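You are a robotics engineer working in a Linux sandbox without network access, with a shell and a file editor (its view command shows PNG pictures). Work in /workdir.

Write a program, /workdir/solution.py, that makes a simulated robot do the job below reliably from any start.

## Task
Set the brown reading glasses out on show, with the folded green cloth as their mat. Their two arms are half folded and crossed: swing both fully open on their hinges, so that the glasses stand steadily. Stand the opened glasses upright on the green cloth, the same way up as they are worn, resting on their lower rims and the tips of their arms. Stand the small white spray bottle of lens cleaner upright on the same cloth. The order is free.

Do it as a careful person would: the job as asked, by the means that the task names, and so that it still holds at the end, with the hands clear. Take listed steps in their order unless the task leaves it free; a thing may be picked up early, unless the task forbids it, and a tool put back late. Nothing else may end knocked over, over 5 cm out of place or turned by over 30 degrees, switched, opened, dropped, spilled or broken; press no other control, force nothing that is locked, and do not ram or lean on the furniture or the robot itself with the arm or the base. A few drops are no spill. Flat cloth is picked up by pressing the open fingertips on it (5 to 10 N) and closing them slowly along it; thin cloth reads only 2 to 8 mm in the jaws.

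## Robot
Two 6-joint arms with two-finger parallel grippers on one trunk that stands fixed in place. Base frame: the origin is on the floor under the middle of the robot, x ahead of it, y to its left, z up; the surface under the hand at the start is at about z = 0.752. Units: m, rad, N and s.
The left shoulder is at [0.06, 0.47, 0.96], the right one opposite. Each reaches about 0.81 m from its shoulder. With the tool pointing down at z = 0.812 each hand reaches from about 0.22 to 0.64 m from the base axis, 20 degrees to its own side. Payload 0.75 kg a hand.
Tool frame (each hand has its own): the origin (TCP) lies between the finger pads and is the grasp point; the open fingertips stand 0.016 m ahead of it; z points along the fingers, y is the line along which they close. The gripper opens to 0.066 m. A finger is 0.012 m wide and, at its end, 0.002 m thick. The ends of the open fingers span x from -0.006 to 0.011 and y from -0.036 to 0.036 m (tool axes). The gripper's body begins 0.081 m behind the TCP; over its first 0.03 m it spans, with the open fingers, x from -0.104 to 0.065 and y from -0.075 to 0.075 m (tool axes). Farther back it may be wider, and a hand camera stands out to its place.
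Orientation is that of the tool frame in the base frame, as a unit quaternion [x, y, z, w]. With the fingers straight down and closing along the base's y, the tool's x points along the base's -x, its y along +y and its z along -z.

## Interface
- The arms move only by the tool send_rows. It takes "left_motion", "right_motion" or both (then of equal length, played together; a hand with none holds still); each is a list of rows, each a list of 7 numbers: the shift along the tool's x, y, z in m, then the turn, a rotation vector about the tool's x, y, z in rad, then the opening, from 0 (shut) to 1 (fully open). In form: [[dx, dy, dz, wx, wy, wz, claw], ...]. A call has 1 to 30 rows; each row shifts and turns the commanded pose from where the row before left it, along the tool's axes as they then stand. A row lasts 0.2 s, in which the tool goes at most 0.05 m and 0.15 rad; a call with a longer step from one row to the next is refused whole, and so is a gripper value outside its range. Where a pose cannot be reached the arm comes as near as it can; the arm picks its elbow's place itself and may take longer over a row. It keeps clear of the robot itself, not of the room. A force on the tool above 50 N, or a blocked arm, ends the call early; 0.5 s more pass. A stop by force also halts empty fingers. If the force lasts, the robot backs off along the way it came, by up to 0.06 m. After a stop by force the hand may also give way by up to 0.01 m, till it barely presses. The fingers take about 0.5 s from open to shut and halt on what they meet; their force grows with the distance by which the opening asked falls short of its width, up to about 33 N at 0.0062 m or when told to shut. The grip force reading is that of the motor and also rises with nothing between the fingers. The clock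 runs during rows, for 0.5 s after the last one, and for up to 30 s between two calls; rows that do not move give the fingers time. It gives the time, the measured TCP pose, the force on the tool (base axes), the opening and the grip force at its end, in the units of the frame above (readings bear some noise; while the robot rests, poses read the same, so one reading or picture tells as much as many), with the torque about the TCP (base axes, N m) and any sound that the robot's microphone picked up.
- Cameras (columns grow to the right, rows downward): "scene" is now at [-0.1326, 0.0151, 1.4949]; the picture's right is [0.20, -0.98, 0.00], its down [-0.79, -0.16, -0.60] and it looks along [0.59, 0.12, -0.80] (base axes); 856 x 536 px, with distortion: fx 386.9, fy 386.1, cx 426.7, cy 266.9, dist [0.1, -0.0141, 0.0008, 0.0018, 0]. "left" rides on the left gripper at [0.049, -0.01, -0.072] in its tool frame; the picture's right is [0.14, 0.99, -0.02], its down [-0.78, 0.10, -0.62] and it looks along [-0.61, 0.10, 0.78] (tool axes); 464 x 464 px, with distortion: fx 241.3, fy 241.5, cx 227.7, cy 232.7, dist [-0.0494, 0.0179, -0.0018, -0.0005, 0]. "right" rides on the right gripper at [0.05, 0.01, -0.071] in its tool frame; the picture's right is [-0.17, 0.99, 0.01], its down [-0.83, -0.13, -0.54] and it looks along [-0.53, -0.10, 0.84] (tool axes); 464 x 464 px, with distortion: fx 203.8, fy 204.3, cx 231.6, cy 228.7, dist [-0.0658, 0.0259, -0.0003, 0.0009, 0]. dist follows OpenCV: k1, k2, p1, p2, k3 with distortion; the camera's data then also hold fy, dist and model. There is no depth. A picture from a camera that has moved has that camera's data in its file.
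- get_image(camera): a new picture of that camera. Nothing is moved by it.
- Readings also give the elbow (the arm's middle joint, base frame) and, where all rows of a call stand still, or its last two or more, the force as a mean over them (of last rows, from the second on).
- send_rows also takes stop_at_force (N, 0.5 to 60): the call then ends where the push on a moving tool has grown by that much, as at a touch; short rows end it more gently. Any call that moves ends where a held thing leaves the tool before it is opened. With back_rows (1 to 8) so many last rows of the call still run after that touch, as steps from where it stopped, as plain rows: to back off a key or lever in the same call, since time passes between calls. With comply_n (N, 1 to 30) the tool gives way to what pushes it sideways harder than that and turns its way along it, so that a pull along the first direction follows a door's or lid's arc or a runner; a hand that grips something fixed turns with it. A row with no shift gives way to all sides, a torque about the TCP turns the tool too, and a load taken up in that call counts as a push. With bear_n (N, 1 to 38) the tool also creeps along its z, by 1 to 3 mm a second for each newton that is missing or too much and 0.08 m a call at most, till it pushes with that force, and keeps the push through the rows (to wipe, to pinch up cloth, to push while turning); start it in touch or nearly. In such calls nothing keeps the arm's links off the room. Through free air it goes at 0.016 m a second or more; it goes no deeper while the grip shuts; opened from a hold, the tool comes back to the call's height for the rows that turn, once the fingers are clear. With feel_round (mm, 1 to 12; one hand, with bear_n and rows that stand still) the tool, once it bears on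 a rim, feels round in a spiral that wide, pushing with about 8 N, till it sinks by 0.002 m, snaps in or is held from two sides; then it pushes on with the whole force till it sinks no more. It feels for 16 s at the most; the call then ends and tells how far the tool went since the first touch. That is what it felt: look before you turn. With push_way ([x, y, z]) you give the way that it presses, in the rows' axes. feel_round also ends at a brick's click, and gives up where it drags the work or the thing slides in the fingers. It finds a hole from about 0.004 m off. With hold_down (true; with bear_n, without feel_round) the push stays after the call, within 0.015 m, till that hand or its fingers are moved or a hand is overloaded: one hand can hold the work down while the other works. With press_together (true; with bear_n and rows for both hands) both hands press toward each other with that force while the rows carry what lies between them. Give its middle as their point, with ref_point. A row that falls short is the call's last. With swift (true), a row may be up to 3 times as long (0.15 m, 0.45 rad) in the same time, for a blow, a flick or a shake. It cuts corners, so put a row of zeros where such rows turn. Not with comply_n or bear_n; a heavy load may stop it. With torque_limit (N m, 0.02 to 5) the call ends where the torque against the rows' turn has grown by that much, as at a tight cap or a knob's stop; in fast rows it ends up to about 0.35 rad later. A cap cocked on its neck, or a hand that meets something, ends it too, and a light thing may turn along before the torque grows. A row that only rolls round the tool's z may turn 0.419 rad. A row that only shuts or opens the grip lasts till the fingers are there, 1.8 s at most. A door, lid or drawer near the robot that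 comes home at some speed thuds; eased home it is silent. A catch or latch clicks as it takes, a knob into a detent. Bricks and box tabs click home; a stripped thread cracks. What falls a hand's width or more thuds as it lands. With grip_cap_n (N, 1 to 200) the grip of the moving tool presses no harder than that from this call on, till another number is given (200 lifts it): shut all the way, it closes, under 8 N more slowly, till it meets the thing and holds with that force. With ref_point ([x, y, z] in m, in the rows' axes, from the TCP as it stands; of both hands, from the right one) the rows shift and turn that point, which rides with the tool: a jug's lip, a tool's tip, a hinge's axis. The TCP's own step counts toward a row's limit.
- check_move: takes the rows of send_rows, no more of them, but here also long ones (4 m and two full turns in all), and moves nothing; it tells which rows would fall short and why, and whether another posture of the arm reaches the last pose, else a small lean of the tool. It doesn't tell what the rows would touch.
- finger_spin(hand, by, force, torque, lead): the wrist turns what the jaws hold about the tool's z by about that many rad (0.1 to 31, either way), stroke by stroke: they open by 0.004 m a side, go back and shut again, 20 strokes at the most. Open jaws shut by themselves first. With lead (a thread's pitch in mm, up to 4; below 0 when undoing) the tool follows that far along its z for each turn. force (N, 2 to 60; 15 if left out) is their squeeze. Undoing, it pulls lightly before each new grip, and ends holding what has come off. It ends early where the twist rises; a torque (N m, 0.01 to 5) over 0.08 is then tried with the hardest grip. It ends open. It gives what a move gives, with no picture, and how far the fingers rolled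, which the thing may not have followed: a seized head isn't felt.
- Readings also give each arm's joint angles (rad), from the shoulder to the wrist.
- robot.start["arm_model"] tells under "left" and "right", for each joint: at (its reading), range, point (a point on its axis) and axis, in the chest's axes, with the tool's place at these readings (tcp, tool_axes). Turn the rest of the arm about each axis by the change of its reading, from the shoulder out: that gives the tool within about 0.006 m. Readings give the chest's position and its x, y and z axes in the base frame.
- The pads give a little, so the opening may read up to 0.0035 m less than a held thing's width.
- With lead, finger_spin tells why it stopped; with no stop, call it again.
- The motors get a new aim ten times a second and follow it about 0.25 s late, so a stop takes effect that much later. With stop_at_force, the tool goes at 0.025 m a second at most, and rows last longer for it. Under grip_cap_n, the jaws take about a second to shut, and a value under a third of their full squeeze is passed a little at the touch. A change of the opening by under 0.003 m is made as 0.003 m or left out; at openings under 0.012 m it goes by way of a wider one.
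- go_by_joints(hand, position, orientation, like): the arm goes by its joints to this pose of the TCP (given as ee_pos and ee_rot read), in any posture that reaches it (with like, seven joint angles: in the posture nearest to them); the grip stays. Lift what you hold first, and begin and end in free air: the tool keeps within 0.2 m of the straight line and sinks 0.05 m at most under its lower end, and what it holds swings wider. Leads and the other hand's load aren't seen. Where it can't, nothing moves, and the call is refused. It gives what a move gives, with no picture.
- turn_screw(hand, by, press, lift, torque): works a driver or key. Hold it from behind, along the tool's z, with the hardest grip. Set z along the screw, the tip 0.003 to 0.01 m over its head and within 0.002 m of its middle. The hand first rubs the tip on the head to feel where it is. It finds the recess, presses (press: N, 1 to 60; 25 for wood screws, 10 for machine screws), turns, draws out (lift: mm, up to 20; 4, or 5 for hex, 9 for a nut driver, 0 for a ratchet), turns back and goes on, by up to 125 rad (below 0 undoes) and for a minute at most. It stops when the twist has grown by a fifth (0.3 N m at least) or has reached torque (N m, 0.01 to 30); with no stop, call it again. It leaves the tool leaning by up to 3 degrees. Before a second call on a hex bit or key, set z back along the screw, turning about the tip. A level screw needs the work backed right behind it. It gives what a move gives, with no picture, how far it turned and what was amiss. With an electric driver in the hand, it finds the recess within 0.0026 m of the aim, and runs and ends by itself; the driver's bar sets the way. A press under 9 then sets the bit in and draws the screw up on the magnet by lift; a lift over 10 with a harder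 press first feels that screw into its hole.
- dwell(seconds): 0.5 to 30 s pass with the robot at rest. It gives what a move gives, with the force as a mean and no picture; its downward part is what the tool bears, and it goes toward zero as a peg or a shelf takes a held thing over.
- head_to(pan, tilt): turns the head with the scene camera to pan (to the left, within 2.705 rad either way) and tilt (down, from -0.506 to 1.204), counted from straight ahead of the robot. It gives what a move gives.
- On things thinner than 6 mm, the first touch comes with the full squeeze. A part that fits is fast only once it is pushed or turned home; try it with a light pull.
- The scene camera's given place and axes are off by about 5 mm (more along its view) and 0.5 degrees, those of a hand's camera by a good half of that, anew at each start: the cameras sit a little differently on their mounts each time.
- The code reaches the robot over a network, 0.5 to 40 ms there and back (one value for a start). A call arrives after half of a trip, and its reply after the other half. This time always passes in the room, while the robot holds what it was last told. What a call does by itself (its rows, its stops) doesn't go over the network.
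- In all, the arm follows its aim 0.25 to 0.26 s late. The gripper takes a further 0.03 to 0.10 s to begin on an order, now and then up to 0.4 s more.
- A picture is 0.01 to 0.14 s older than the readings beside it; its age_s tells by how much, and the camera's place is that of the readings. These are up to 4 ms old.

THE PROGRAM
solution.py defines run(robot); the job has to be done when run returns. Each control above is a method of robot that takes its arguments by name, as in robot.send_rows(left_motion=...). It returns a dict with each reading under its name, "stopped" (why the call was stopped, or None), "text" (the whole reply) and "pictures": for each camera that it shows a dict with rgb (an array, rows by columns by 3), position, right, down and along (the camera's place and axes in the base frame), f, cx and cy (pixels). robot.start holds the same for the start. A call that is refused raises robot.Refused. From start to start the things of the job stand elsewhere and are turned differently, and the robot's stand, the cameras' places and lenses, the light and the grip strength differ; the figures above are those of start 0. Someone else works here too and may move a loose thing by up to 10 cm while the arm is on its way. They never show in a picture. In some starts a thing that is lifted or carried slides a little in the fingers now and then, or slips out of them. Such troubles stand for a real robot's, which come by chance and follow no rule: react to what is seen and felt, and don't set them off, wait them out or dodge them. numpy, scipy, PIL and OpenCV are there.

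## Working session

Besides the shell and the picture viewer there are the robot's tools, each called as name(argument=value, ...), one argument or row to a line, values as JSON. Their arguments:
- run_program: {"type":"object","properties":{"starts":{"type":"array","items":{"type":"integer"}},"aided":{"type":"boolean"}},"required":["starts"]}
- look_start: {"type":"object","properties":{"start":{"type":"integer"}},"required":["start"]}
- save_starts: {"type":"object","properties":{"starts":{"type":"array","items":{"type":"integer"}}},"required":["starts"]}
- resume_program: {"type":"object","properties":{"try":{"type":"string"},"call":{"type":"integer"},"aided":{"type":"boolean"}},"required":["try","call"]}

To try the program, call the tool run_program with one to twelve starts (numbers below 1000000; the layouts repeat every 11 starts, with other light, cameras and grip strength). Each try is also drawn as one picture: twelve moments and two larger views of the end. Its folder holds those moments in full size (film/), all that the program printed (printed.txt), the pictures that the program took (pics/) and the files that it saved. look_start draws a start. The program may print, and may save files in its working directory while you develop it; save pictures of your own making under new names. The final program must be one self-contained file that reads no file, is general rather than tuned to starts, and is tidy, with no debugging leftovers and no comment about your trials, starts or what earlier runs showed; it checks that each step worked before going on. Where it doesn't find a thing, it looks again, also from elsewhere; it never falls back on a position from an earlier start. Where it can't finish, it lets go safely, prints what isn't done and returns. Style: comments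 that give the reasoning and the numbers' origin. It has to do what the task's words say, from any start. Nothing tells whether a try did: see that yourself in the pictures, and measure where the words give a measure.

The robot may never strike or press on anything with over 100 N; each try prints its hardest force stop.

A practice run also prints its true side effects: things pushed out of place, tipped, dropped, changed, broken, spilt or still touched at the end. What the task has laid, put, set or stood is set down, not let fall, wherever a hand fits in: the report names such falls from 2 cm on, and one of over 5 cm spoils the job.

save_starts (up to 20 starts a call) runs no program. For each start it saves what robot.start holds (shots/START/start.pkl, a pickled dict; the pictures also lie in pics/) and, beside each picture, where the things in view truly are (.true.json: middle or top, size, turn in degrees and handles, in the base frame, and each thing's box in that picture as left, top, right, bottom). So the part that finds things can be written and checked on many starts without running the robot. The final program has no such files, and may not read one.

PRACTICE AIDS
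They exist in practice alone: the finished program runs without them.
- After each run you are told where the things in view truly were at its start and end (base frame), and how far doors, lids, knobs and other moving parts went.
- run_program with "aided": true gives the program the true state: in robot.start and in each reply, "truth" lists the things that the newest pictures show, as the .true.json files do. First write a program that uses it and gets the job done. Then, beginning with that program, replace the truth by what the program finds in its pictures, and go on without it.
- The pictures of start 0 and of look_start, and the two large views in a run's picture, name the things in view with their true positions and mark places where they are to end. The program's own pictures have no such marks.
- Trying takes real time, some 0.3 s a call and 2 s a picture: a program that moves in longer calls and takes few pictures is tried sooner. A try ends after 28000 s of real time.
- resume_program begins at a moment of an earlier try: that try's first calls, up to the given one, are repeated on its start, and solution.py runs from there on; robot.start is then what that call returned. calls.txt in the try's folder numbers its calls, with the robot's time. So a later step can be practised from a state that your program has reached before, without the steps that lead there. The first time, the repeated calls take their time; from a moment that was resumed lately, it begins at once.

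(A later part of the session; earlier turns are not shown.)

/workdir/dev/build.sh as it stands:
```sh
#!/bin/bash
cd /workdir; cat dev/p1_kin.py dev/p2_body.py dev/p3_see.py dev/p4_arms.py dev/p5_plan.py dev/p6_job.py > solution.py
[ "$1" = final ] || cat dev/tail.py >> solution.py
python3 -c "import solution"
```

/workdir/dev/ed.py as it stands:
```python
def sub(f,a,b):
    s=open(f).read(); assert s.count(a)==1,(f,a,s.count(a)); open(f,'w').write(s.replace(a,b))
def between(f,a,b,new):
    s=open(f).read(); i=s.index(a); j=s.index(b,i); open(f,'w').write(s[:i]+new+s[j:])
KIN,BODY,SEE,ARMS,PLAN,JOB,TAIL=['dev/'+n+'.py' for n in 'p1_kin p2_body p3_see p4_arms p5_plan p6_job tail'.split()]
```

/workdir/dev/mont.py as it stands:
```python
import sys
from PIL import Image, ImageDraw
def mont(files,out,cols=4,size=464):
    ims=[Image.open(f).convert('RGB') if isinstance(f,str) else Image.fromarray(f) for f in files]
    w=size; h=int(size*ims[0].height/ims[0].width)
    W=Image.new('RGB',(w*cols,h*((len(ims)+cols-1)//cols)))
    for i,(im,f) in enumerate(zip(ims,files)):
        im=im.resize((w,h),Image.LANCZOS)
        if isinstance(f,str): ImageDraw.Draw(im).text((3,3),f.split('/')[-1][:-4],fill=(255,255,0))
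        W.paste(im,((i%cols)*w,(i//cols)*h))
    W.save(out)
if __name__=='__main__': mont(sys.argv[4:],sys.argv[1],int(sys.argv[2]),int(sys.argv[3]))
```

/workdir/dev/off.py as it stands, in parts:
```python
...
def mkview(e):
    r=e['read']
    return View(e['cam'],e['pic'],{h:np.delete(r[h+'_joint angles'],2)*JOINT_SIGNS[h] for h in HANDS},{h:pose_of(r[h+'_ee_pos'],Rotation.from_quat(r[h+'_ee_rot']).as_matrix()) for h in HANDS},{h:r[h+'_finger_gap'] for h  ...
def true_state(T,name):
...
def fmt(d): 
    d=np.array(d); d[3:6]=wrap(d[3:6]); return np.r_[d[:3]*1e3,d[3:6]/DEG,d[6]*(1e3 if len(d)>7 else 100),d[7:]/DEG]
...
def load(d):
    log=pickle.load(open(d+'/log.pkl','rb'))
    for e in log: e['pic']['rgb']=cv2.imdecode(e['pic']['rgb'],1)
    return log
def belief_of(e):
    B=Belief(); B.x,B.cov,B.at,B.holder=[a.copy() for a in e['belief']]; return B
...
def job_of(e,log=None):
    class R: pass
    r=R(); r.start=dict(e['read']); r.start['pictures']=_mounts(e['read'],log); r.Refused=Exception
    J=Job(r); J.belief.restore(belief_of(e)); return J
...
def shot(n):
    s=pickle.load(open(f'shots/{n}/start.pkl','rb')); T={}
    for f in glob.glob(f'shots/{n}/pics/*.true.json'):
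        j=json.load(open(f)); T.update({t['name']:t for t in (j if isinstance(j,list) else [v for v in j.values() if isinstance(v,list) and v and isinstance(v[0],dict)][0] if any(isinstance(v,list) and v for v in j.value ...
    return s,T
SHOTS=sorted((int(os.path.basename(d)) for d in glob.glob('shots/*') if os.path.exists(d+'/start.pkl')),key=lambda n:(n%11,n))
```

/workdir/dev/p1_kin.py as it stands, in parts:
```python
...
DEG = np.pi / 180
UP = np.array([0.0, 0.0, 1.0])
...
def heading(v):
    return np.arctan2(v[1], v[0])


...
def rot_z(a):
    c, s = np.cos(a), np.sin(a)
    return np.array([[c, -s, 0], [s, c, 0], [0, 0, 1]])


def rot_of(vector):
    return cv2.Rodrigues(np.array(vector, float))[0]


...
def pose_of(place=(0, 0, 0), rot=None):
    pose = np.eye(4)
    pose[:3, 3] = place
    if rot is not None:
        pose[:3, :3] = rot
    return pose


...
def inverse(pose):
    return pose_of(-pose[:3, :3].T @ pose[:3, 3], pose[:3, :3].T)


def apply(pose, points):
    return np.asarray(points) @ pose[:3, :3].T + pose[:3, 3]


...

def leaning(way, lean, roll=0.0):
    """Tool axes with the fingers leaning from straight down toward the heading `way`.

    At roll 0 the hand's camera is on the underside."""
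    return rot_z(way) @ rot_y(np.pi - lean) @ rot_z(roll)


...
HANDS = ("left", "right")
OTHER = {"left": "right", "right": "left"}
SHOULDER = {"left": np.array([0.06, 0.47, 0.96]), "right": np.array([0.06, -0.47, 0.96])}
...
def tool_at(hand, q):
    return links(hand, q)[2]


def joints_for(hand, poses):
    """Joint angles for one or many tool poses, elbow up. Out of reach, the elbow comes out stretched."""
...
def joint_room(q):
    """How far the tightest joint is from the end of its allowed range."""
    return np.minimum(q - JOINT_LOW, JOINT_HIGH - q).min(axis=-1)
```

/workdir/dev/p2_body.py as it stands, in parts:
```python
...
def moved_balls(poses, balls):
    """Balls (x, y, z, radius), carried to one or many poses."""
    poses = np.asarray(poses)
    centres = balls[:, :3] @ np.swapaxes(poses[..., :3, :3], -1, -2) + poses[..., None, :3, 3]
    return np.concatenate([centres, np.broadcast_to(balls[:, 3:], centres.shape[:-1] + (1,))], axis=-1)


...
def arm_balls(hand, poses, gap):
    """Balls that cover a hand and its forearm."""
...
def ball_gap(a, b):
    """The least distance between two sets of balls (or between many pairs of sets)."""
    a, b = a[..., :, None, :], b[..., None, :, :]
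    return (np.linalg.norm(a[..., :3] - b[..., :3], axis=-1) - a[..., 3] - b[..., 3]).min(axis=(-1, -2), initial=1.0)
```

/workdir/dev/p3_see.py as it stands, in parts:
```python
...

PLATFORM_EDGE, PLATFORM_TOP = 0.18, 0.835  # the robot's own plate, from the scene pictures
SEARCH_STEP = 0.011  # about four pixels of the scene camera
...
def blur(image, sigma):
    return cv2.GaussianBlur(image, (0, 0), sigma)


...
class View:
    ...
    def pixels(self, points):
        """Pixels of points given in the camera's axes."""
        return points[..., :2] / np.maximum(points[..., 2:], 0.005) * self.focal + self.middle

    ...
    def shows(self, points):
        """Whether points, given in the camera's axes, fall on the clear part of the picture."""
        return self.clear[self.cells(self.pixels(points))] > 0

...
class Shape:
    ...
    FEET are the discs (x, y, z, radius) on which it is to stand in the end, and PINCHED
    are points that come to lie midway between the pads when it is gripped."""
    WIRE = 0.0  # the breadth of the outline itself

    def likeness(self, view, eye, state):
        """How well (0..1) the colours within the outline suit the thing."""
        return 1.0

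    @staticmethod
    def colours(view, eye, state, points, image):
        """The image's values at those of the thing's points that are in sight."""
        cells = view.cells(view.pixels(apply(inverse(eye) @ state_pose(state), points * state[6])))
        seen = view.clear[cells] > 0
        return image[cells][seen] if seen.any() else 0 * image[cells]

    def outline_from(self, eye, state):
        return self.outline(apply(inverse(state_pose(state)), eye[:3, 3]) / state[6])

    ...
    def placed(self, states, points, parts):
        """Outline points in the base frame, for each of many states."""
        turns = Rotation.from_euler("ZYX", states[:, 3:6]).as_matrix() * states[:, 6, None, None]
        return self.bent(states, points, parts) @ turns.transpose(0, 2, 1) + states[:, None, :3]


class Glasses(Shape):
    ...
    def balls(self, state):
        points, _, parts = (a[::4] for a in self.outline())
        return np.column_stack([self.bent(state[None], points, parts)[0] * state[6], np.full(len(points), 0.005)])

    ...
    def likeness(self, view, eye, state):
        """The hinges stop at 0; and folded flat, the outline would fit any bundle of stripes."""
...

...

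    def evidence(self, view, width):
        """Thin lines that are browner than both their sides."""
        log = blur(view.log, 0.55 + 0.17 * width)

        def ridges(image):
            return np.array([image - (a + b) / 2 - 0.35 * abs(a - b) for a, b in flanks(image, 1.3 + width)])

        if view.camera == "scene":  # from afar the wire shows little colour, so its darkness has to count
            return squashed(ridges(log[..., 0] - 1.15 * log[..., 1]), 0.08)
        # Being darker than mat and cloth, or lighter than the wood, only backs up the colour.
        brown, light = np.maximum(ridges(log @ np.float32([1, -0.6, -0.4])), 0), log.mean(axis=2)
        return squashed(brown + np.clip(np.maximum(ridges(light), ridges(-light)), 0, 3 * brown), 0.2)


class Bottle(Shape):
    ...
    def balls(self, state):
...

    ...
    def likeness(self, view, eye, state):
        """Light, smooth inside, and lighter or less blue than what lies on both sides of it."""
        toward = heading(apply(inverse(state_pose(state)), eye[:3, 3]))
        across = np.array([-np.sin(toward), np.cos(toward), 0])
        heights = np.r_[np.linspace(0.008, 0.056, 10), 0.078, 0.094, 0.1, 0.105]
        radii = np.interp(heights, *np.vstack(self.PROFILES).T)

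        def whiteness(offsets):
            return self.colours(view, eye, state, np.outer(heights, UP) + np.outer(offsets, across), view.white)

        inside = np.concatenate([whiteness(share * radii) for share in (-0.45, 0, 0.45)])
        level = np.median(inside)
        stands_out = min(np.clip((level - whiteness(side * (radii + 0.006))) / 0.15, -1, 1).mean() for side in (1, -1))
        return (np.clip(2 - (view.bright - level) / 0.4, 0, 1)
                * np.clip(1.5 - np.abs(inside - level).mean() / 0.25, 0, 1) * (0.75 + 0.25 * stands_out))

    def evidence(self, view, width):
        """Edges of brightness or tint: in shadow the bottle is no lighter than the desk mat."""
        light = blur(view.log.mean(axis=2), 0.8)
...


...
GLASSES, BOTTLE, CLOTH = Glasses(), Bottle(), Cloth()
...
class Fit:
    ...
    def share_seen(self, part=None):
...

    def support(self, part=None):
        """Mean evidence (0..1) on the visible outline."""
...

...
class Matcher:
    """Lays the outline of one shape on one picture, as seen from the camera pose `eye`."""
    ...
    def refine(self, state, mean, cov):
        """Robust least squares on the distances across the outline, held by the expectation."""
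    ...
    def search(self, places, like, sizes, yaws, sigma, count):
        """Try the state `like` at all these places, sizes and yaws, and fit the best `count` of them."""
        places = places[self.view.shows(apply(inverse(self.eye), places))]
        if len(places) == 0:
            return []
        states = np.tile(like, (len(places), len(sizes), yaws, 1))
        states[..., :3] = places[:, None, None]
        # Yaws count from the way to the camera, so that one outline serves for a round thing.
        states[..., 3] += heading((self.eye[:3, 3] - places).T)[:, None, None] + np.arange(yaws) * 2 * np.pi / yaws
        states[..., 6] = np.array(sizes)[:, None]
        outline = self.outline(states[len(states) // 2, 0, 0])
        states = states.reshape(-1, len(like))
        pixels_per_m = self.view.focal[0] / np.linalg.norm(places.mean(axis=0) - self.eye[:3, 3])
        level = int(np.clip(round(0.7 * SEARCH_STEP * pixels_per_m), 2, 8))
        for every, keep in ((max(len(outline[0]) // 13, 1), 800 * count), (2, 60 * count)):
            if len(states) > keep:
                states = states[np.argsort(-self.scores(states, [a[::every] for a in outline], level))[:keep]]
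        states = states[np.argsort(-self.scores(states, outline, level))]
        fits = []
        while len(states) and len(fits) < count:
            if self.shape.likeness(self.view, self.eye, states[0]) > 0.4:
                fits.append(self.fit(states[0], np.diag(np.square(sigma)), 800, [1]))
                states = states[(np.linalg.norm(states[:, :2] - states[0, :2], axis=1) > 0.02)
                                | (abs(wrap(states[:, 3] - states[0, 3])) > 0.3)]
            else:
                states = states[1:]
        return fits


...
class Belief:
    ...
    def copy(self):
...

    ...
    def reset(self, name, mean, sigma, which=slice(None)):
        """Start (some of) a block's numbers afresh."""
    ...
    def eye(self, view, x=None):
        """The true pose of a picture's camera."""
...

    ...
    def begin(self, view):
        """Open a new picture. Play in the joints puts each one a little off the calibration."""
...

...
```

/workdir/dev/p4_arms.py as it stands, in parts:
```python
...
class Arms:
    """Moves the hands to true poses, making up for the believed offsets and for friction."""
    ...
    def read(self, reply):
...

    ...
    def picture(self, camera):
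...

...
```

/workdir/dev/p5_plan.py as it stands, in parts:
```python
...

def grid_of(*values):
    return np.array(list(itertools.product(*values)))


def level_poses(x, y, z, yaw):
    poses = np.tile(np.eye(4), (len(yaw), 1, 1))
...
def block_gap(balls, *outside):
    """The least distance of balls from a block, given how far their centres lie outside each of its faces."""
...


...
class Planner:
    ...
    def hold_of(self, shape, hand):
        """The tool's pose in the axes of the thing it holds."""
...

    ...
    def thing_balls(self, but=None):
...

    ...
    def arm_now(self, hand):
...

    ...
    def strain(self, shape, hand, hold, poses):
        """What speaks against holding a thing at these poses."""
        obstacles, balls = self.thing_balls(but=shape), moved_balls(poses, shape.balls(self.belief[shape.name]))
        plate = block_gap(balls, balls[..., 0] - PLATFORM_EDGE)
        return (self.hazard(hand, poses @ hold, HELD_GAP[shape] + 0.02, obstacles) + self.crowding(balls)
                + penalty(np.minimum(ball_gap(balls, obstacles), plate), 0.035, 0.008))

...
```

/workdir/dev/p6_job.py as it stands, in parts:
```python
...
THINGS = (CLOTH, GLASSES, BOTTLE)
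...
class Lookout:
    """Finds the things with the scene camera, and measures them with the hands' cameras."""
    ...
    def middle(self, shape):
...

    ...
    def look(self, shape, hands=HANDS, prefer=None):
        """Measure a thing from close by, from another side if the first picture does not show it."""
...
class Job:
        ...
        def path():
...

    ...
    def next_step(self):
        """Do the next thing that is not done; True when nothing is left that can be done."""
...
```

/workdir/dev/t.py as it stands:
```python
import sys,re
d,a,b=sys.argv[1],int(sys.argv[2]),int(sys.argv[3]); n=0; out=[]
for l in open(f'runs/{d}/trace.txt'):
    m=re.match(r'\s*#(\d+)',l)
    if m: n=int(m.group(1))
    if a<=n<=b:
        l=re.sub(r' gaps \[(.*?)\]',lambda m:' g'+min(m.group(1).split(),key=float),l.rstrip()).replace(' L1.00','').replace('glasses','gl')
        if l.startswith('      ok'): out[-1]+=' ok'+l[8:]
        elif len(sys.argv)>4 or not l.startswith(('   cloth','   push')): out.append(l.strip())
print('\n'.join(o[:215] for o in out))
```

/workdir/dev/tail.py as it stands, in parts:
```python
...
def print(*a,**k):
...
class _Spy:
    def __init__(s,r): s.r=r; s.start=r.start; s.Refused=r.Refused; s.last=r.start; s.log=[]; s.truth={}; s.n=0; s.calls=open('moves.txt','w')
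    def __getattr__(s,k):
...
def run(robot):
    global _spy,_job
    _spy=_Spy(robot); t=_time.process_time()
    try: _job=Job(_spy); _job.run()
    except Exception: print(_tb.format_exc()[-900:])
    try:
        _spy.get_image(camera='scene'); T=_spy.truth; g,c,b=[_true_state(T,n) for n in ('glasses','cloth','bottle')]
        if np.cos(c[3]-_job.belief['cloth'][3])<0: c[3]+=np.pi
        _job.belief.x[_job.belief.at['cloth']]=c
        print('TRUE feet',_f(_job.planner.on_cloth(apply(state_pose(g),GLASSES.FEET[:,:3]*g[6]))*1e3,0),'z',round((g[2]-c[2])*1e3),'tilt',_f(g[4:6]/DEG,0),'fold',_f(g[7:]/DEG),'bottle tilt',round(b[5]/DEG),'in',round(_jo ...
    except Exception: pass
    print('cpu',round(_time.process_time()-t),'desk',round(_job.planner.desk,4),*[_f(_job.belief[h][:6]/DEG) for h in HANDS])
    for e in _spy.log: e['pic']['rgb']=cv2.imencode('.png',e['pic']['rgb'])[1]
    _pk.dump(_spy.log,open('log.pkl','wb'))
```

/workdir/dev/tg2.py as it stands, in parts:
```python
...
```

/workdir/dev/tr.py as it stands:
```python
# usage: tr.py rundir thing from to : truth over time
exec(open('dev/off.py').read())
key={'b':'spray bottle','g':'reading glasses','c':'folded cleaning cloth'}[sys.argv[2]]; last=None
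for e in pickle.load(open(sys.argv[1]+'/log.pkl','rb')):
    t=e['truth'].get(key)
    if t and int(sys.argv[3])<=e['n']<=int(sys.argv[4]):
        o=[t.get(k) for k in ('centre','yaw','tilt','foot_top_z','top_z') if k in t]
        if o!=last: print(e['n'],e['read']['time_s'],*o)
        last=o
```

View /workdir/v/a.png

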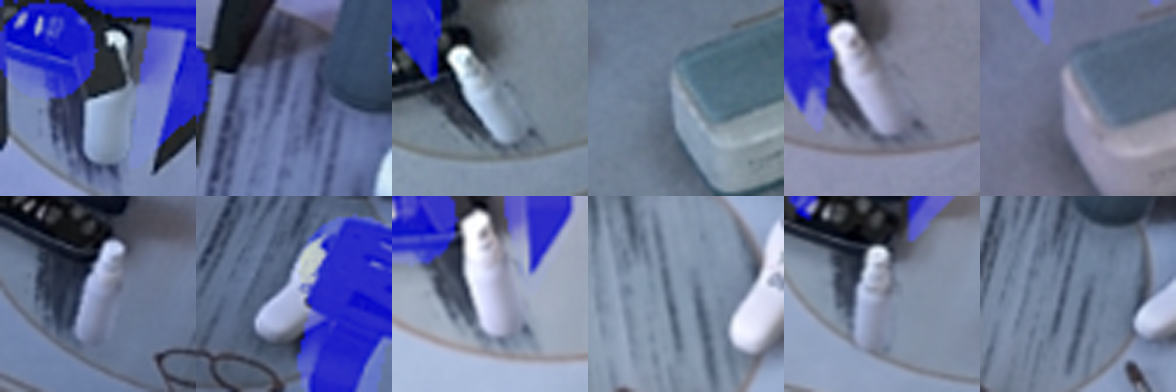

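```bash
cd /workdir && cat > dev/t18.py <<'E'
exec(open('dev/off.py').read()); np.set_printoptions(precision=2); R={}; sh=BOTTLE; cv2.setNumThreads(1)
def feats(v,eye,st):
    C=lambda p,im=v.white:sh.colours(v,eye,st,np.array(p),im); a=np.linspace(0,6.28,16,endpoint=False); ring=lambda r,z:np.c_[r*np.cos(a),r*np.sin(a),0*a+z]
    cap=np.percentile(C(ring(.004,.109)),75); body=np.median(C(np.outer(np.linspace(.01,.05,8),UP))); mat=np.percentile(C(np.r_[ring(.035,0),ring(.05,0)]),60)
    tint=blur(v.log[...,0]-v.log[...,2],1); 
    return [cap-v.bright,cap-mat,cap-body,body-mat,np.median(C(np.outer(np.linspace(.01,.1,12),UP),tint))-np.median(C(np.r_[ring(.035,0),ring(.05,0)],tint)),sh.likeness(v,eye,st)]
for lab,e,st in pickle.load(open('dev/set_bottle.pkl','rb')):
    J=job_of(e); B=J.belief; v=mkview(e); B.begin(v); eye=B.eye(v); k='s' if e['cam']=='scene' else 'h'; o=sh.outline_from(eye,st)
    f=Matcher(sh,v,eye,sh.placed(st[None],o[0],o[2])[0]).refine(st,st,np.eye(7)*1e-6)
    if f.share_seen()<.9: continue
    R.setdefault(k+'T',[]).append(feats(v,eye,st)+[f.support()])
    if k=='s':
        B.reset('cloth',np.r_[st[:6],st[6]],np.full(7,.003)); B.x[B.at['desk']]=st[2]
        for f in [f for f in J.lookout.search(sh,v) if np.linalg.norm(f.state[:2]-st[:2])>.03][:4]: R.setdefault(k+'F',[]).append(feats(v,eye,f.state)+[f.support()])
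print('cap-bright cap-mat cap-body body-mat tint like sup')
for k,r in R.items(): print(k,len(r),np.percentile(r,[0,10,50,90,100],axis=0),sep='\n')
E
python3 dev/t18.py
```

```text
cap-bright cap-mat cap-body body-mat tint like sup
sT
15
[[ 0.06  0.27  0.2  -0.05 -0.05  0.71  0.61]
 [ 0.2   0.43  0.23  0.07 -0.03  0.83  0.63]
 [ 0.4   0.52  0.36  0.24  0.01  1.    0.73]
 [ 0.5   0.69  0.46  0.28  0.04  1.    0.81]
 [ 0.51  0.75  0.5   0.33  0.13  1.    0.82]]
sF
60
[[-0.83 -0.5  -0.73 -0.21 -0.08  0.57  0.38]
 [-0.65 -0.41 -0.47 -0.06 -0.05  0.65  0.42]
 [-0.36 -0.13 -0.14  0.01 -0.02  0.76  0.51]
 [ 0.31  0.51  0.03  0.62  0.02  0.92  0.62]
 [ 0.41  0.67  0.19  0.7   0.04  0.97  0.63]]
hT
62
[[-0.21  0.16  0.11 -0.1  -0.39  0.38  0.56]
 [ 0.15  0.46  0.22  0.   -0.08  0.74  0.62]
 [ 0.31  0.59  0.35  0.28 -0.    1.    0.74]
 [ 0.46  1.19  0.53  0.78  0.1   1.    0.84]
 [ 0.65  1.63  0.66  1.31  0.15  1.    0.88]]
```

```bash
cd /workdir && python3 - <<'E'
exec(open('dev/ed.py').read())
sub(SEE,'''    @staticmethod
    def colours(''','''    def shortlist(self, view, eye, states, slack):
        """Those of many states, each good to `slack` pixels, that are worth a closer look."""
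        return states

    @staticmethod
    def colours(''')
between(SEE,'''    def likeness(self, view, eye, state):
        """Light, smooth''','''        toward = heading(apply(''','''    def shortlist(self, view, eye, states, slack):
        """What faces up of the bottle is about the lightest thing in the picture."""
        lightest = cv2.dilate(view.white, np.ones((2 * slack + 1,) * 2, np.uint8))
        cells = view.cells(view.pixels(apply(inverse(eye), self.placed(states, UP[None] * self.HEIGHT, None)[:, 0])))
        return states[(lightest[cells] > view.bright - 0.05) | (view.clear[cells] == 0)]

    def likeness(self, view, eye, state):
        """Light, smooth inside, rather lighter than both its sides, and lightest on top, where the lamps shine on it."""
''')
between(SEE,"        return (np.clip(2 - (view.bright - level)","    def evidence(self, view, width):\n        \"\"\"Edges",'''        top = self.colours(view, eye, state, grid_of((-0.004, 0, 0.004), (-0.004, 0, 0.004), [0.109]), view.white).max()
        telling = 0 < top < np.log(255) and abs(state[5]) < 1  # in sight, not burnt out, and facing up
        return (np.clip(2 - (view.bright - level) / 0.4, 0, 1) * np.clip(1.5 - np.abs(inside - level).mean() / 0.25, 0, 1)
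                * (0.75 + 0.25 * stands_out) * (np.clip((top - level) / 0.2, 0, 1) if telling else 0.8))

''')
sub(SEE,"""        for every, keep in (""","""        states = self.shape.shortlist(self.view, self.eye, states, level)
        if len(states) == 0:
            return []
        for every, keep in (""")
sub(PLAN,'''def grid_of(*values):
    return np.array(list(itertools.product(*values)))


''','')
sub(KIN,"def leaning(",'''def grid_of(*values):
    return np.array(list(itertools.product(*values)))


def leaning(''')
E
export OMP_NUM_THREADS=1 OPENBLAS_NUM_THREADS=1; time (python3 dev/t16.py 0 b &  python3 dev/t16.py 1 b; wait); (python3 dev/tg2.py bottle 0 v &  python3 dev/tg2.py bottle 1 v; wait)
```

```text
0 bottle 0.12 L0.18 [-0.   -0.01] 0.50 L0.80 [-0.01  0.05]
16 bottle None 0.49 L0.80 [ 0.07 -0.18]
bottle 18 [0.   0.16 0.77 1.   0.   0.19 0.4  0.55]
10 bottle 0.69 L0.80 [-0.  0.] 0.58 L0.81 [-0.04  0.01]
bottle 19 [0.5  0.65 0.85 1.   0.17 0.25 0.44 0.58]
0 of 38 9 s
10:106r px 5 plain 1 seen 1.0 g66 merit 0.90/0.90 sup 0.79/0.79 [ -1   2  -3 -16   0   0   2]
108:132r px 4 plain 1 seen 0.5 g66 merit 0.38/0.60 sup 0.65/0.72 [-2 -5  6 -6  1 -2  1]
2 of 39 9 s
real	0m21.324s
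user	0m40.425s
sys	0m0.967s
```

```bash
cd /workdir && python3 - <<'E'
exec(open('dev/ed.py').read())
between(SEE,'''        """What faces up of the bottle''','''    def likeness(self, view, eye, state):
        """Light, smooth''','''        """The cap is light even in shadow, and lighter than its surroundings."""
        glint = np.minimum(view.white - view.bright + 0.35, view.white - blur(view.white, 6 * slack) - 0.2)
        glint = cv2.dilate(glint, np.ones((2 * slack + 1,) * 2, np.uint8))
        cells = view.cells(view.pixels(apply(inverse(eye), self.placed(states, UP[None] * self.HEIGHT, None)[:, 0])))
        return states[(glint[cells] > 0) | (view.clear[cells] == 0)]

''')
E
export OMP_NUM_THREADS=1 OPENBLAS_NUM_THREADS=1; (python3 dev/t16.py 0 b &  python3 dev/t16.py 1 b; wait); python3 - <<'E'
import pickle,numpy as np
m=pickle.load(open('shots/0/start.pkl','rb'))['arm_model']['left']; print(np.round(m['range'],2).tolist())
E
python3 dev/t.py 018_start109 0 400 | grep -E "^(#[0-9]+ t=[0-9]+ (stand|set_as|pick)|Setb|grasp)" | cut -c1-60 | sed -E 's/ t=[0-9]+//' | head -32 | paste - - - - ; grep -rl "check_move" dev/*.py runs/*/calls.txt | head -3; grep -h "would meet" runs/*/printed.txt | head -2 | cut -c1-600
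```

```text
0 bottle 0.08 L0.11 [-0.   -0.01] 0.50 L0.80 [-0.01  0.05]
101 bottle 0.53 L0.78 [0.02 0.01] 0.50 L0.79 [ 0.15 -0.24]
202 bottle 0.59 L0.71 [0.01 0.01] 0.51 L0.73 [-0.04 -0.57]
16 bottle 0.59 L0.82 [0. 0.] 0.50 L0.80 [ 0.07 -0.18]
bottle 18 [0.08 0.43 0.77 1.   0.   0.12 0.44 0.55]
13 bottle 0.50 L0.63 [0.02 0.  ] 0.47 L0.71 [ 0.14 -0.24]
10 bottle 0.69 L0.80 [-0.  0.] 0.60 L0.85 [-0.04  0.01]
bottle 19 [0.5  0.65 0.85 1.   0.23 0.32 0.42 0.6 ]
[[-3.05, 3.05], [-1.82, 1.22], [0.0, 0.0], [0.03, 3.11], [-3.05, 3.05], [-1.83, 2.2], [-3.05, 3.05]]
#16 pick_up gl 1	grasp left z [0.59 0.00 -0.81] x [0.81 0.00 0.59]	#60 stand_on_cloth gl left	#61 set_aside gl left
#75 pick_up gl	grasp left z [0.00 0.00 -1.00] x [-1.00 0.00 -0.00]	#86 stand_on_cloth gl left	#86 set_aside gl left
#97 pick_up gl	grasp left z [0.00 0.00 -1.00] x [-1.00 0.00 -0.00]	#111 stand_on_cloth gl left	#111 set_aside gl left
#127 pick_up gl	grasp right z [0.00 0.00 -1.00] x [-1.00 0.00 -0.00]	#139 stand_on_cloth gl right	#139 set_aside gl right
Setback: the gl could not be lowered	#150 set_aside gl right	#165 pick_up gl	grasp left z [0.00 0.00 -1.00] x [-1.00 0.00 -0.00]
#179 stand_on_cloth gl left	#179 set_aside gl left	Setback: the gl could not be lowered	#190 set_aside gl left
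#202 pick_up gl	grasp right z [0.00 0.00 -1.00] x [1.00 0.00 0.00]	#216 stand_on_cloth gl right	#216 set_aside gl right
Setback: the gl could not be lowered	#227 set_aside gl right	#241 pick_up gl	grasp left z [0.00 0.00 -1.00] x [-1.00 0.00 -0.00]
runs/002_start1/calls.txt
#85 !! ["left hand out of reach, approached as far as the arm can: row 7 (row 7: the arm would meet the robot's body; short by 0.008 m and 0.052 rad)"]
#148 !! ["left hand out of reach, approached as far as the arm can: row 1 (row 1: the arm would meet the robot's body; short by 0.005 m and 0.017 rad)"]
```

```bash
cd /workdir && cat > dev/sim.py <<'E'
# kinematic dry run of the job on saved starts: sim.py [v] [rSEED] starts... (or half index h0/h1)
exec(open('dev/off.py').read()); np.set_printoptions(precision=2); import builtins
args=sys.argv[1:]; V='v' in args; seed=[int(a[1:]) for a in args if a[0]=='r']
N=[int(a) for a in args if a.isdigit()]
if not N:
    seen=set()
    for n in SHOTS:
        k=tuple((true_state(shot(n)[1],'cloth')[:2]*50).round())
        if k not in seen: seen.add(k); N.append(n)
    N=N[int([a for a in args if a[0]=='h'][0][1])::2]
class R: Refused=Exception
class F:
    likeness=1
    def share_seen(s,p=None): return 1
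def play(A,hand,path,opening=None):
    if opening is not None: A.opening[hand]=A.gaps[hand]=opening
    P=J.planner; tools=np.array([tool_at(hand,q) for q in path]); b=arm_balls(hand,tools,A.gaps[hand]); x,y,z,r=np.moveaxis(b,-1,0)
    S['rows']+=len(path); note('plate',block_gap(b,x-PLATFORM_EDGE,z-PLATFORM_TOP).min()); note('arms',ball_gap(b,P.arm_now(OTHER[hand])).min()); note('room',joint_room(np.array(path)).min())
    for sh in (GLASSES,BOTTLE):
        if A.belief.holder.get(sh.name,[0])[0]==hand: b=np.concatenate([b,moved_balls(tools@inverse(P.hold_of(sh,hand)),sh.balls(A.belief[sh.name]))],axis=1)
    for t in CL:
        l=abs((b[...,:3]-t['centre'])@rot_z(t['yaw']*DEG))-np.array(t['size'])/2; note('clutter',block_gap(b,*np.moveaxis(l,-1,0)).min(),t['name'][:5])
    A.joints=dict(A.joints); A.tools=dict(A.tools); A.joints[hand]=np.array(path[-1]); A.tools[hand]=tools[-1]
def note(k,v,w=''):
    if v<S.get(k,(9,))[0]: S[k]=(v,(log or [''])[-1]+w)
def grip(A,hand,o,**k): A.opening[hand]=A.gaps[hand]=float(o[-1])
Arms.play=play; Arms.grip=grip; Arms.picture=lambda A,c:1; Lookout.see=lambda *a,**k:F(); Lookout.glimpse=lambda *a:True; Job.check_hold=lambda *a:None
Arms.allows=lambda A,hand,poses:True
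def wrapf(name,tag):
    f=getattr(Job,name)
    def g(s,*a,**k):
        log.append(tag(*a)); r=f(s,*a,**k)
        if name=='open_arm':
            if r: s.belief.reset('glasses',0,.01,6+a[0])
            else: log[-1]+='x'
        if name=='pick_up': log[-1]+=r[0]
        return r
    setattr(Job,name,g)
wrapf('pick_up',lambda sh,*a:sh.name[0].upper()); wrapf('open_arm',lambda p,*a:f'o{p}'); wrapf('set_aside',lambda *a:'aside'); wrapf('stand_on_cloth',lambda *a:'c')
for nm in('to_push','to_cloth'):
    def mk(f):
        def g(s,*a):
            r=f(s,*a)
            if log[-1][0] in 'oc': log[-1]+=f'({r[0]:.1f})'
            return r
        return g
    setattr(Planner,nm,mk(getattr(Planner,nm)))
def setup(n,sd=None):
    global J,S,log,CL
    s,T=shot(n); R.start=s; J=Job(R); B=J.belief; S={'rows':0}; log=[]; B.cov*=1e-6
    for h in HANDS: J.arms.tools[h]=tool_at(h,J.arms.joints[h])
    CL=[t for k,t in T.items() if 'size' in t and 'yaw' in t and not any(w in k for w in('reading','spray','cloth','cord'))]
    for sh in THINGS: t=true_state(T,sh.name); B.reset(sh.name,t,np.full(len(t),1e-4))
    B.reset('desk',[B['bottle'][2]],[1e-5]); J.lookout.lost.clear()
    for sh in(GLASSES,BOTTLE): J.planner.found_at[sh]=J.lookout.middle(sh)[:2]
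    if sd is not None:
        rng=np.random.default_rng(sd*1000+n); sh=(GLASSES,BOTTLE,GLASSES)[sd%3]; x0=B.x.copy()
        for _ in range(99):
            B.x=x0.copy(); a=rng.uniform(0,7); B.x[B.at[sh.name][[0,1,3]]]+=np.r_[rng.uniform(.03,.1)*np.r_[np.cos(a),np.sin(a)],rng.uniform(-.6,.6)]
            b=J.planner.thing_balls(but=(BOTTLE if sh is GLASSES else GLASSES))
            if ball_gap(b,J.planner.thing_balls(but=sh))>.03 and all(block_gap(b,*(abs((b[:,:3]-t['centre'])@rot_z(t['yaw']*DEG))-np.array(t['size'])/2).T)>.02 for t in CL) and min(np.linalg.norm((B[sh.name][:2]-SHOULDER[h][:2])) for h in HANDS)<.69: break
        else: B.x=x0
if 'lib' not in args:
  for n in N:
   for sd in seed or [None]:
    setup(n,sd); t0=time.time(); end='STUCK'
    for _ in range(9):
        try:
            if J.next_step(): end='ok'; break
        except Setback as e: end='SETBACK '+str(e); break
    warn=[f'{k} {S[k][0]*1e3:.0f}@{S[k][1]}' for k,l in(('plate',.008),('arms',.005),('clutter',.012),('room',-.001)) if S.get(k,(9,))[0]<l]
    if V or warn or end!='ok' or len(log)>10: print(n,*([] if sd is None else [f'r{sd}']),end,*log[:15],'|',*warn,flush=True)
E
export OMP_NUM_THREADS=1 OPENBLAS_NUM_THREADS=1; time (python3 dev/sim.py h0 &  python3 dev/sim.py h1; wait)
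```

```text
1 ok Gr o1(0.8) o2(0.5) c(inf) aside Gl c(0.3) Bl c(0.5) | room -41@c(0.5)
3 ok Gr o1(1.3) o2(0.7) c(inf) aside Gr c(0.3) Br c(0.5) | clutter 11@Ggame 
14 ok Gr o2(3.2) o1(1.0) c(0.5) Br c(0.9) | room -267@o2(3.2)
5 ok Gl o1(3.7) o2(1.3) c(0.3) Bl c(1.3) | room -354@G
223 STUCK Gr o2(4.4) o1(1.2) c(inf) aside Gl c(inf) aside Gl c(inf) aside Gr c(inf) aside Gr |
17 SETBACK the glasses: not where expected Gl o1(3.0) o2(1.0) c(0.4) | clutter 12@Glens 
109 STUCK Gl o1(1.4) o2(0.7) c(3.3) Gl c(3.0) Gl c(3.0) Gl c(3.0) Gl c(3.0) Gl c(3.0) Gl |
real	1m47.047s
user	3m10.676s
sys	0m14.205s
```

```bash
cd /workdir && python3 - <<'E'
exec(open('dev/off.py').read())
for n in (109,223): print(n,[fmt(true_state(shot(n)[1],k)).round() for k in('cloth','glasses')])
print(sorted(os.listdir('runs/018_start109/film'))[-4:])
im=cv2.imread('runs/018_start109/film.png'); print(im.shape); h=im.shape[0]; im=im[int(h*.6):]; cv2.imwrite('v/a.png',cv2.resize(im,None,fx=1200/im.shape[1],fy=1200/im.shape[1],interpolation=cv2.INTER_AREA))
E
```

```text
109 [array([ 262.,  277.,  693., -161.,    0.,    0.,   93.]), array([507.,  49., 694., -77.,   0.,   0., 128.,  36.,  41.])]
223 [array([ 242.,  238.,  702., -125.,    0.,    0.,   95.]), array([466.,  -6., 704.,  79.,   0.,   0., 127.,  42.,  36.])]
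['08_770s.png', '09_955s.png', '10_1119s.png', '11_1298s.png']
(1000, 1280, 3)
```

View /workdir/v/a.png

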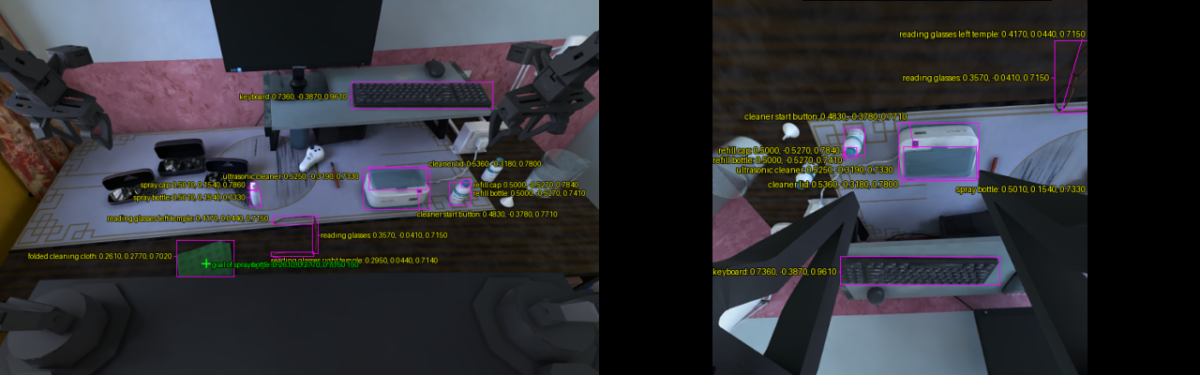

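```bash
cd /workdir && cat > dev/t19.py <<'E'
exec(open('dev/off.py').read()); C=[]
for d in ('018_start109','018_start101','018_start103','018_start108','017_start2'):
    best=None
    for e in load('runs/'+d):
        if e['cam']=='scene': continue
        p=e['pic']; 
        if p['along'][0]>-.2: continue
        v=mkview(e); eye=belief_of(e).eye(v); P=np.c_[np.full(21,.18),eye[1,3]+np.linspace(-.3,.3,21),np.full(21,.8)]
        sc=v.shows(apply(inverse(eye),P)).mean()*(eye[0,3]-.18)/np.hypot(eye[0,3]-.18,2*(eye[2,3]-.8))
        if best is None or sc>best[0]: best=(sc,v,eye,d,e['n'],belief_of(e)['desk'][0])
    if best: C.append(best)
ims=[]
for sc,v,eye,d,n,desk in sorted(C,key=lambda c:-c[0])[:3]:
    im=(255*(v.rgb/255.)**.5).astype('uint8'); print(d,n,eye[:3,3]*1e3,desk)
    for z,col in((.835,(255,255,0)),(.785,(255,0,0)),(desk,(0,255,255))):
        for u in v.pixels(apply(inverse(eye),np.c_[np.full(41,.18),eye[1,3]+np.linspace(-.5,.5,41),np.full(41,z)])): cv2.circle(im,tuple(np.clip(u,-9,999).astype(int).tolist()),1,col,-1)
    ims.append(im)
mont(ims,'v/a.png',3,420)
E
python3 dev/t19.py
```

```text
018_start109 32 [422.  -15.5 953.4] 0.6904292577260972
018_start108 80 [422.5  80.7 963.1] 0.7398052823568368
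018_start101 241 [370.6 126.5 898. ] 0.6816286740418791
```

View /workdir/v/a.png

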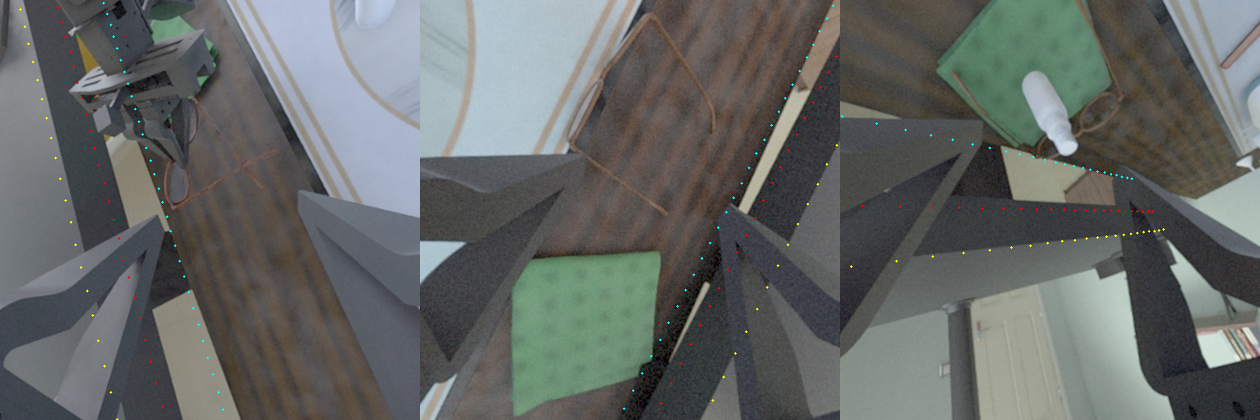

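```bash
cd /workdir && grep -E '^(14[4-8]|18[5-8]) ' runs/018_start109/moves.txt | cut -c1-125; python3 dev/t.py 018_start109 142 150 | cut -c1-170; grep -E '^ *14[78]\b' runs/018_start109/calls.txt | cut -c1-420; python3 dev/tr.py runs/018_start109 g 142 150
```

```text
144 266.4 right 5 [0.3571, -0.0526, 0.7306] [0.97, 0.925, 0.0, 1.222, -0.054, 1.07, 1.054] F [-11.2, -14.4, 5.6] gap 0.0016 1
145 267.4 right 2 [0.3529, -0.0517, 0.7286] [0.976, 0.927, 0.0, 1.225, -0.045, 1.068, 1.054] F [8.6, 11.3, -3.3] gap 0.0016 1
146 268.3 right 2 [0.3552, -0.0542, 0.7283] [0.972, 0.927, 0.0, 1.227, -0.052, 1.068, 1.054] F [8.7, 13.6, -6.9] gap 0.0016 1
147 269.2 right 2 [0.3547, -0.0559, 0.7267] [0.97, 0.927, 0.0, 1.234, -0.052, 1.066, 1.045] F [5.8, 9.2, -8.2] gap 0.0016 17.
148 270.4 right 3 [0.3574, -0.0483, 0.7279] [0.976, 0.932, 0.0, 1.218, -0.058, 1.051, 1.059] F [-8.9, -12.4, 5.3] gap 0.0016 
185 338.1 left 2 [0.3194, 0.0332, 0.7351] [1.03, 0.89, 0.0, 1.274, 0.017, 1.033, -1.258] F [9.3, -15.3, -6.4] gap 0.0008 28.5
186 339.1 left 2 [0.3191, 0.0337, 0.7347] [1.03, 0.89, 0.0, 1.276, 0.017, 1.033, -1.258] F [8.1, -15.0, -8.0] gap 0.0008 28.3
187 340.0 left 2 [0.3196, 0.031, 0.7392] [1.033, 0.881, 0.0, 1.278, 0.01, 1.03, -1.258] F [12.2, -18.5, -8.4] gap 0.0008 28.3
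188 341.3 left 4 [0.3214, 0.0276, 0.7342] [1.031, 0.895, 0.0, 1.269, 0.016, 1.011, -1.258] F [-8.9, 13.8, 5.5] gap 0.0008 29.
#142 l:gl sup 0.54 seen 0.85 sur 1.8 [0.44 0.71 0.44] g1.6 ok [360 2 739 4 0 5 129 1 0] err [5.5 -1.3 -2.1 0.3 0.2 0.2 0.8 0.7 0.0] fold [0.1 0.1]
#142 t=264 put_down gl right
Setback: the gl could not be lowered
#148 t=270 free_hands
#150 l:gl sup 0.54 seen 0.82 sur 0.4 [0.43 0.64 0.51] g1.6 ok [363 5 700 0 -1 2 129 1 0] err [5.5 -1.9 -1.5 0.3 -0.1 1.4 0.1 0.7 0.1] fold [0.1 0.1]
#150 t=272 set_aside gl right
147 269.2 s send_rows
148 270.4 s send_rows
142 263.7 [0.357, -0.041, 0.758] 4.0 3 [0.737, 0.78]
150 271.8 [0.357, -0.037, 0.723] 0.0 1 [0.701, 0.746]
```

```bash
cd /workdir && python3 - <<'E'
exec(open('dev/ed.py').read())
sub(TAIL,"""                for h in HANDS:
                    if h+'_motion' in kw: print(""","""                for h in HANDS:
                    T=lambda r:pose_of(r[h+'_ee_pos'],Rotation.from_quat(r[h+'_ee_rot']).as_matrix()); c=s.cmd.setdefault(h,T(s.start))
                    for row in kw.get(h+'_motion',[]): c=c@pose_of(row[:3],rot_of(row[3:6]))
                    s.cmd[h]=T(rep) if rep['stopped'] else c
                    if h+'_motion' in kw: s.lead.append((s.n,h,joints_for(h,c),joints_for(h,T(rep))))
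                    if h+'_motion' in kw: print(""")
sub(TAIL,"s.log=[]; s.truth={};","s.log=[]; s.cmd={}; s.lead=[]; s.truth={};")
sub(TAIL,"    _pk.dump(_spy.log,","    _pk.dump(_spy.lead,open('lead.pkl','wb')); _pk.dump(_spy.log,")
sub(SEE,"PLATFORM_EDGE, PLATFORM_TOP = 0.18, 0.835  # the robot's own plate, from the scene pictures","PLATFORM_EDGE, PLATFORM_TOP, PLATFORM_UNDERSIDE = 0.18, 0.835, 0.765  # the robot's own plate, as its cameras see it")
sub(PLAN,"plate = block_gap(balls, balls[..., 0] - PLATFORM_EDGE)\n","plate = block_gap(balls, balls[..., 0] - PLATFORM_EDGE, PLATFORM_UNDERSIDE - balls[..., 2]) + 0.005\n")
E
dev/build.sh
```

```text
(no output)
```

run_program(
  starts=[7,103],
  aided=true,
)

```text
start 7: the program ran to its end; ended at 289 s after 143 calls; force stops 0; side effects: none; picture: runs/021_start7/film.png
truly, at the start (base frame, m): reading glasses left temple middle [0.588, 0.023, 0.767], turned to 35.4 degrees (shut 84.0, open 0.0); reading glasses right temple middle [0.562, 0.016, 0.767], turned to 41.4 degrees (shut 88.0, open 0.0); reading glasses middle [0.577, -0.046, 0.768], turned 5.0 degrees; folded cleaning cloth middle [0.363, 0.185, 0.755]; spray bottle middle [0.58, 0.12, 0.788], turned -119.0 degrees; spray cap middle [0.58, 0.12, 0.845], turned -119.0 degrees; spray pump middle [0.58, 0.12, 0.796], turned -119.0 degrees; grey sunglasses middle [0.683, 0.212, 0.763], turned -101.0 degrees; blue glasses case middle [0.677, 0.214, 0.757], turned -100.0 degrees; blue glasses case lid middle [0.729, 0.205, 0.794], turned to 100.0 degrees (shut 0.0, open 100.0); black sunglasses middle [0.772, 0.389, 0.768], turned -87.0 degrees; black glasses case middle [0.764, 0.391, 0.762], turned -85.0 degrees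; silver sunglasses middle [0.669, 0.547, 0.764], turned -86.0 degrees
truly, at the end (base frame, m): reading glasses left temple middle [0.317, 0.229, 0.781], turned to 1.5 degrees (shut 84.0, open 0.0); reading glasses right temple middle [0.373, 0.122, 0.781], turned to -0.0 degrees (shut 88.0, open 0.0); reading glasses middle [0.418, 0.215, 0.781], turned 118.0 degrees; folded cleaning cloth middle [0.365, 0.18, 0.754]; spray bottle middle [0.346, 0.183, 0.799], turned -138.0 degrees; cleaner start button middle [0.475, -0.466, 0.829], slid to -0.0 (shut 0.0, open 0.002); spray button middle [0.347, 0.183, 0.858], slid to -0.0 (shut 0.0, open 0.004); spray cap middle [0.347, 0.183, 0.856], turned -138.0 degrees; cleaner lid middle [0.538, -0.408, 0.838], turned to -0.0 degrees (shut 0.0, open 98.0); spray pump middle [0.346, 0.183, 0.807], turned -138.0 degrees; refill cap middle [0.482, -0.606, 0.844], turned -77.0 degrees; ultrasonic cleaner middle [0.527, -0.408, 0.788], turned -92.0 degrees; keyboard middle [0.715, -0.485, 1.035], turned -90.0 degrees; refill bottle middle [0.482, -0.606, 0.798], turned -77.0 degrees
truly, parts that move: reading glasses left temple turns from 84 (shut) to 0 (open) degrees: 35.4 at the start, -0 to 35.4 on the way, 1.5 at the end; reading glasses right temple turns from 88 (shut) to 0 (open) degrees: 41.4 at the start, -0 to 41.5 on the way, -0 at the end; blue glasses case lid turns from 0 (shut) to 100 (open) degrees: 100 at the start, 100 to 100 on the way, 100 at the end; cleaner start button slides from 0 (shut) to 2 (open) mm: -0 at the start, -0 to -0 on the way, -0 at the end; cleaner lid turns from 0 (shut) to 98 (open) degrees: -0 at the start, -0 to -0 on the way, -0 at the end; thumb stick turns from 0 (shut) to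 20 (open) degrees: 0 at the start, 0 to 0 on the way, 0 at the end; spray button slides from 0 (shut) to 4 (open) mm: -0 at the start, -0 to -0 on the way, -0 at the end; grey sunglasses right temple turns from 88 (shut) to 0 (open) degrees: 88.5 at the start, 88.5 to 88.5 on the way, 88.5 at the end
@68 Setback: the glasses could not be lowered
Done.
TRUE feet [10 11 11 12] z 16 tilt [0 1] fold [1.5 -0.0] bottle tilt 1 in 62
cpu 28 desk 0.7462 [-0.4 -0.1 -0.0 3.2 -0.1 -2.1] [0.0 -0.5 0.8 2.6 -4.1 -0.2]

start 103: the program ran to its end; ended at 310 s after 145 calls; force stops 0; side effects: none; picture: runs/021_start103/film.png
truly, at the start (base frame, m): reading glasses left temple middle [0.487, -0.036, 0.714], turned to 41.9 degrees (shut 84.0, open 0.0); reading glasses right temple middle [0.509, -0.035, 0.714], turned to 36.4 degrees (shut 88.0, open 0.0); reading glasses middle [0.483, 0.022, 0.714], turned -168.0 degrees; folded cleaning cloth middle [0.281, 0.071, 0.703]; spray bottle middle [0.526, 0.144, 0.734], turned -114.0 degrees; spray cap middle [0.526, 0.144, 0.787], turned -114.0 degrees; spray pump middle [0.526, 0.144, 0.741], turned -114.0 degrees; cleaner lid middle [0.526, -0.358, 0.781], turned to -0.0 degrees (shut 0.0, open 98.0); cleaner start button middle [0.468, -0.413, 0.773], slid to -0.0 (shut 0.0, open 0.001); lens brush middle [0.557, -0.144, 0.701], turned 31.0 degrees; ultrasonic cleaner middle [0.516, -0.358, 0.734], turned -91.0 degrees; grey sunglasses middle [0.653, 0.225, 0.711], turned -100.0 degrees; blue glasses case middle [0.647, 0.227, 0.705], turned -99.0 degrees; lower controller button middle [0.716, -0.177, 0.739], slid to -0.0 (shut 0.0, open 0.001); game controller middle [0.695, -0.155, 0.718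], turned -128.0 degrees; blue glasses case lid middle [0.695, 0.219, 0.74], turned to 100.0 degrees (shut 0.0, open 100.0)
truly, at the end (base frame, m): reading glasses left temple middle [0.308, 0.127, 0.727], turned to -0.0 degrees (shut 84.0, open 0.0); reading glasses right temple middle [0.232, 0.044, 0.728], turned to 0.1 degrees (shut 88.0, open 0.0); reading glasses middle [0.326, 0.034, 0.727], turned 47.0 degrees; folded cleaning cloth middle [0.281, 0.071, 0.702]; spray bottle middle [0.263, 0.086, 0.744], turned 178.0 degrees; cleaner start button middle [0.468, -0.413, 0.773], slid to -0.0 (shut 0.0, open 0.001); cleaner lid middle [0.526, -0.358, 0.781], turned to -0.0 degrees (shut 0.0, open 98.0); refill cap middle [0.446, -0.604, 0.788], turned -80.0 degrees; keyboard middle [0.708, -0.458, 0.964], turned -91.0 degrees; ultrasonic cleaner middle [0.516, -0.358, 0.734], turned -91.0 degrees; refill bottle middle [0.446, -0.604, 0.744], turned -80.0 degrees
truly, parts that move: reading glasses left temple turns from 84 (shut) to 0 (open) degrees: 41.9 at the start, -0 to 42.4 on the way, -0 at the end; reading glasses right temple turns from 88 (shut) to 0 (open) degrees: 36.4 at the start, -0 to 36.4 on the way, 0.1 at the end; cleaner lid turns from 0 (shut) to 98 (open) degrees: -0 at the start, -0 to -0 on the way, -0 at the end; cleaner start button slides from 0 (shut) to 1 (open) mm: -0 at the start, -0 to -0 on the way, -0 at the end; lower controller button slides from 0 (shut) to 1 (open) mm: -0 at the start, -0 to -0 on the way, -0 at the end; blue glasses case lid turns from 0 (shut) to 100 (open) degrees: 100 at the start, 100 to 100 on the way, 100 at the end; thumb stick turns from 0 (shut) to 20 (open) degrees: 0 at the start, 0 to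 0 on the way, 0 at the end; monitor power button slides from 0 (shut) to 1 (open) mm: -0 at the start, -0 to -0 on the way, -0 at the end
@47 Setback: the glasses: not where expected
Done.
TRUE feet [11 11 11 12] z 16 tilt [0 1] fold [-0.0 0.1] bottle tilt 2 in 50
cpu 39 desk 0.6971 [2.6 -0.5 -0.1 -6.8 2.0 -0.4] [1.0 -0.0 -0.0 -3.4 0.6 -1.0]
```

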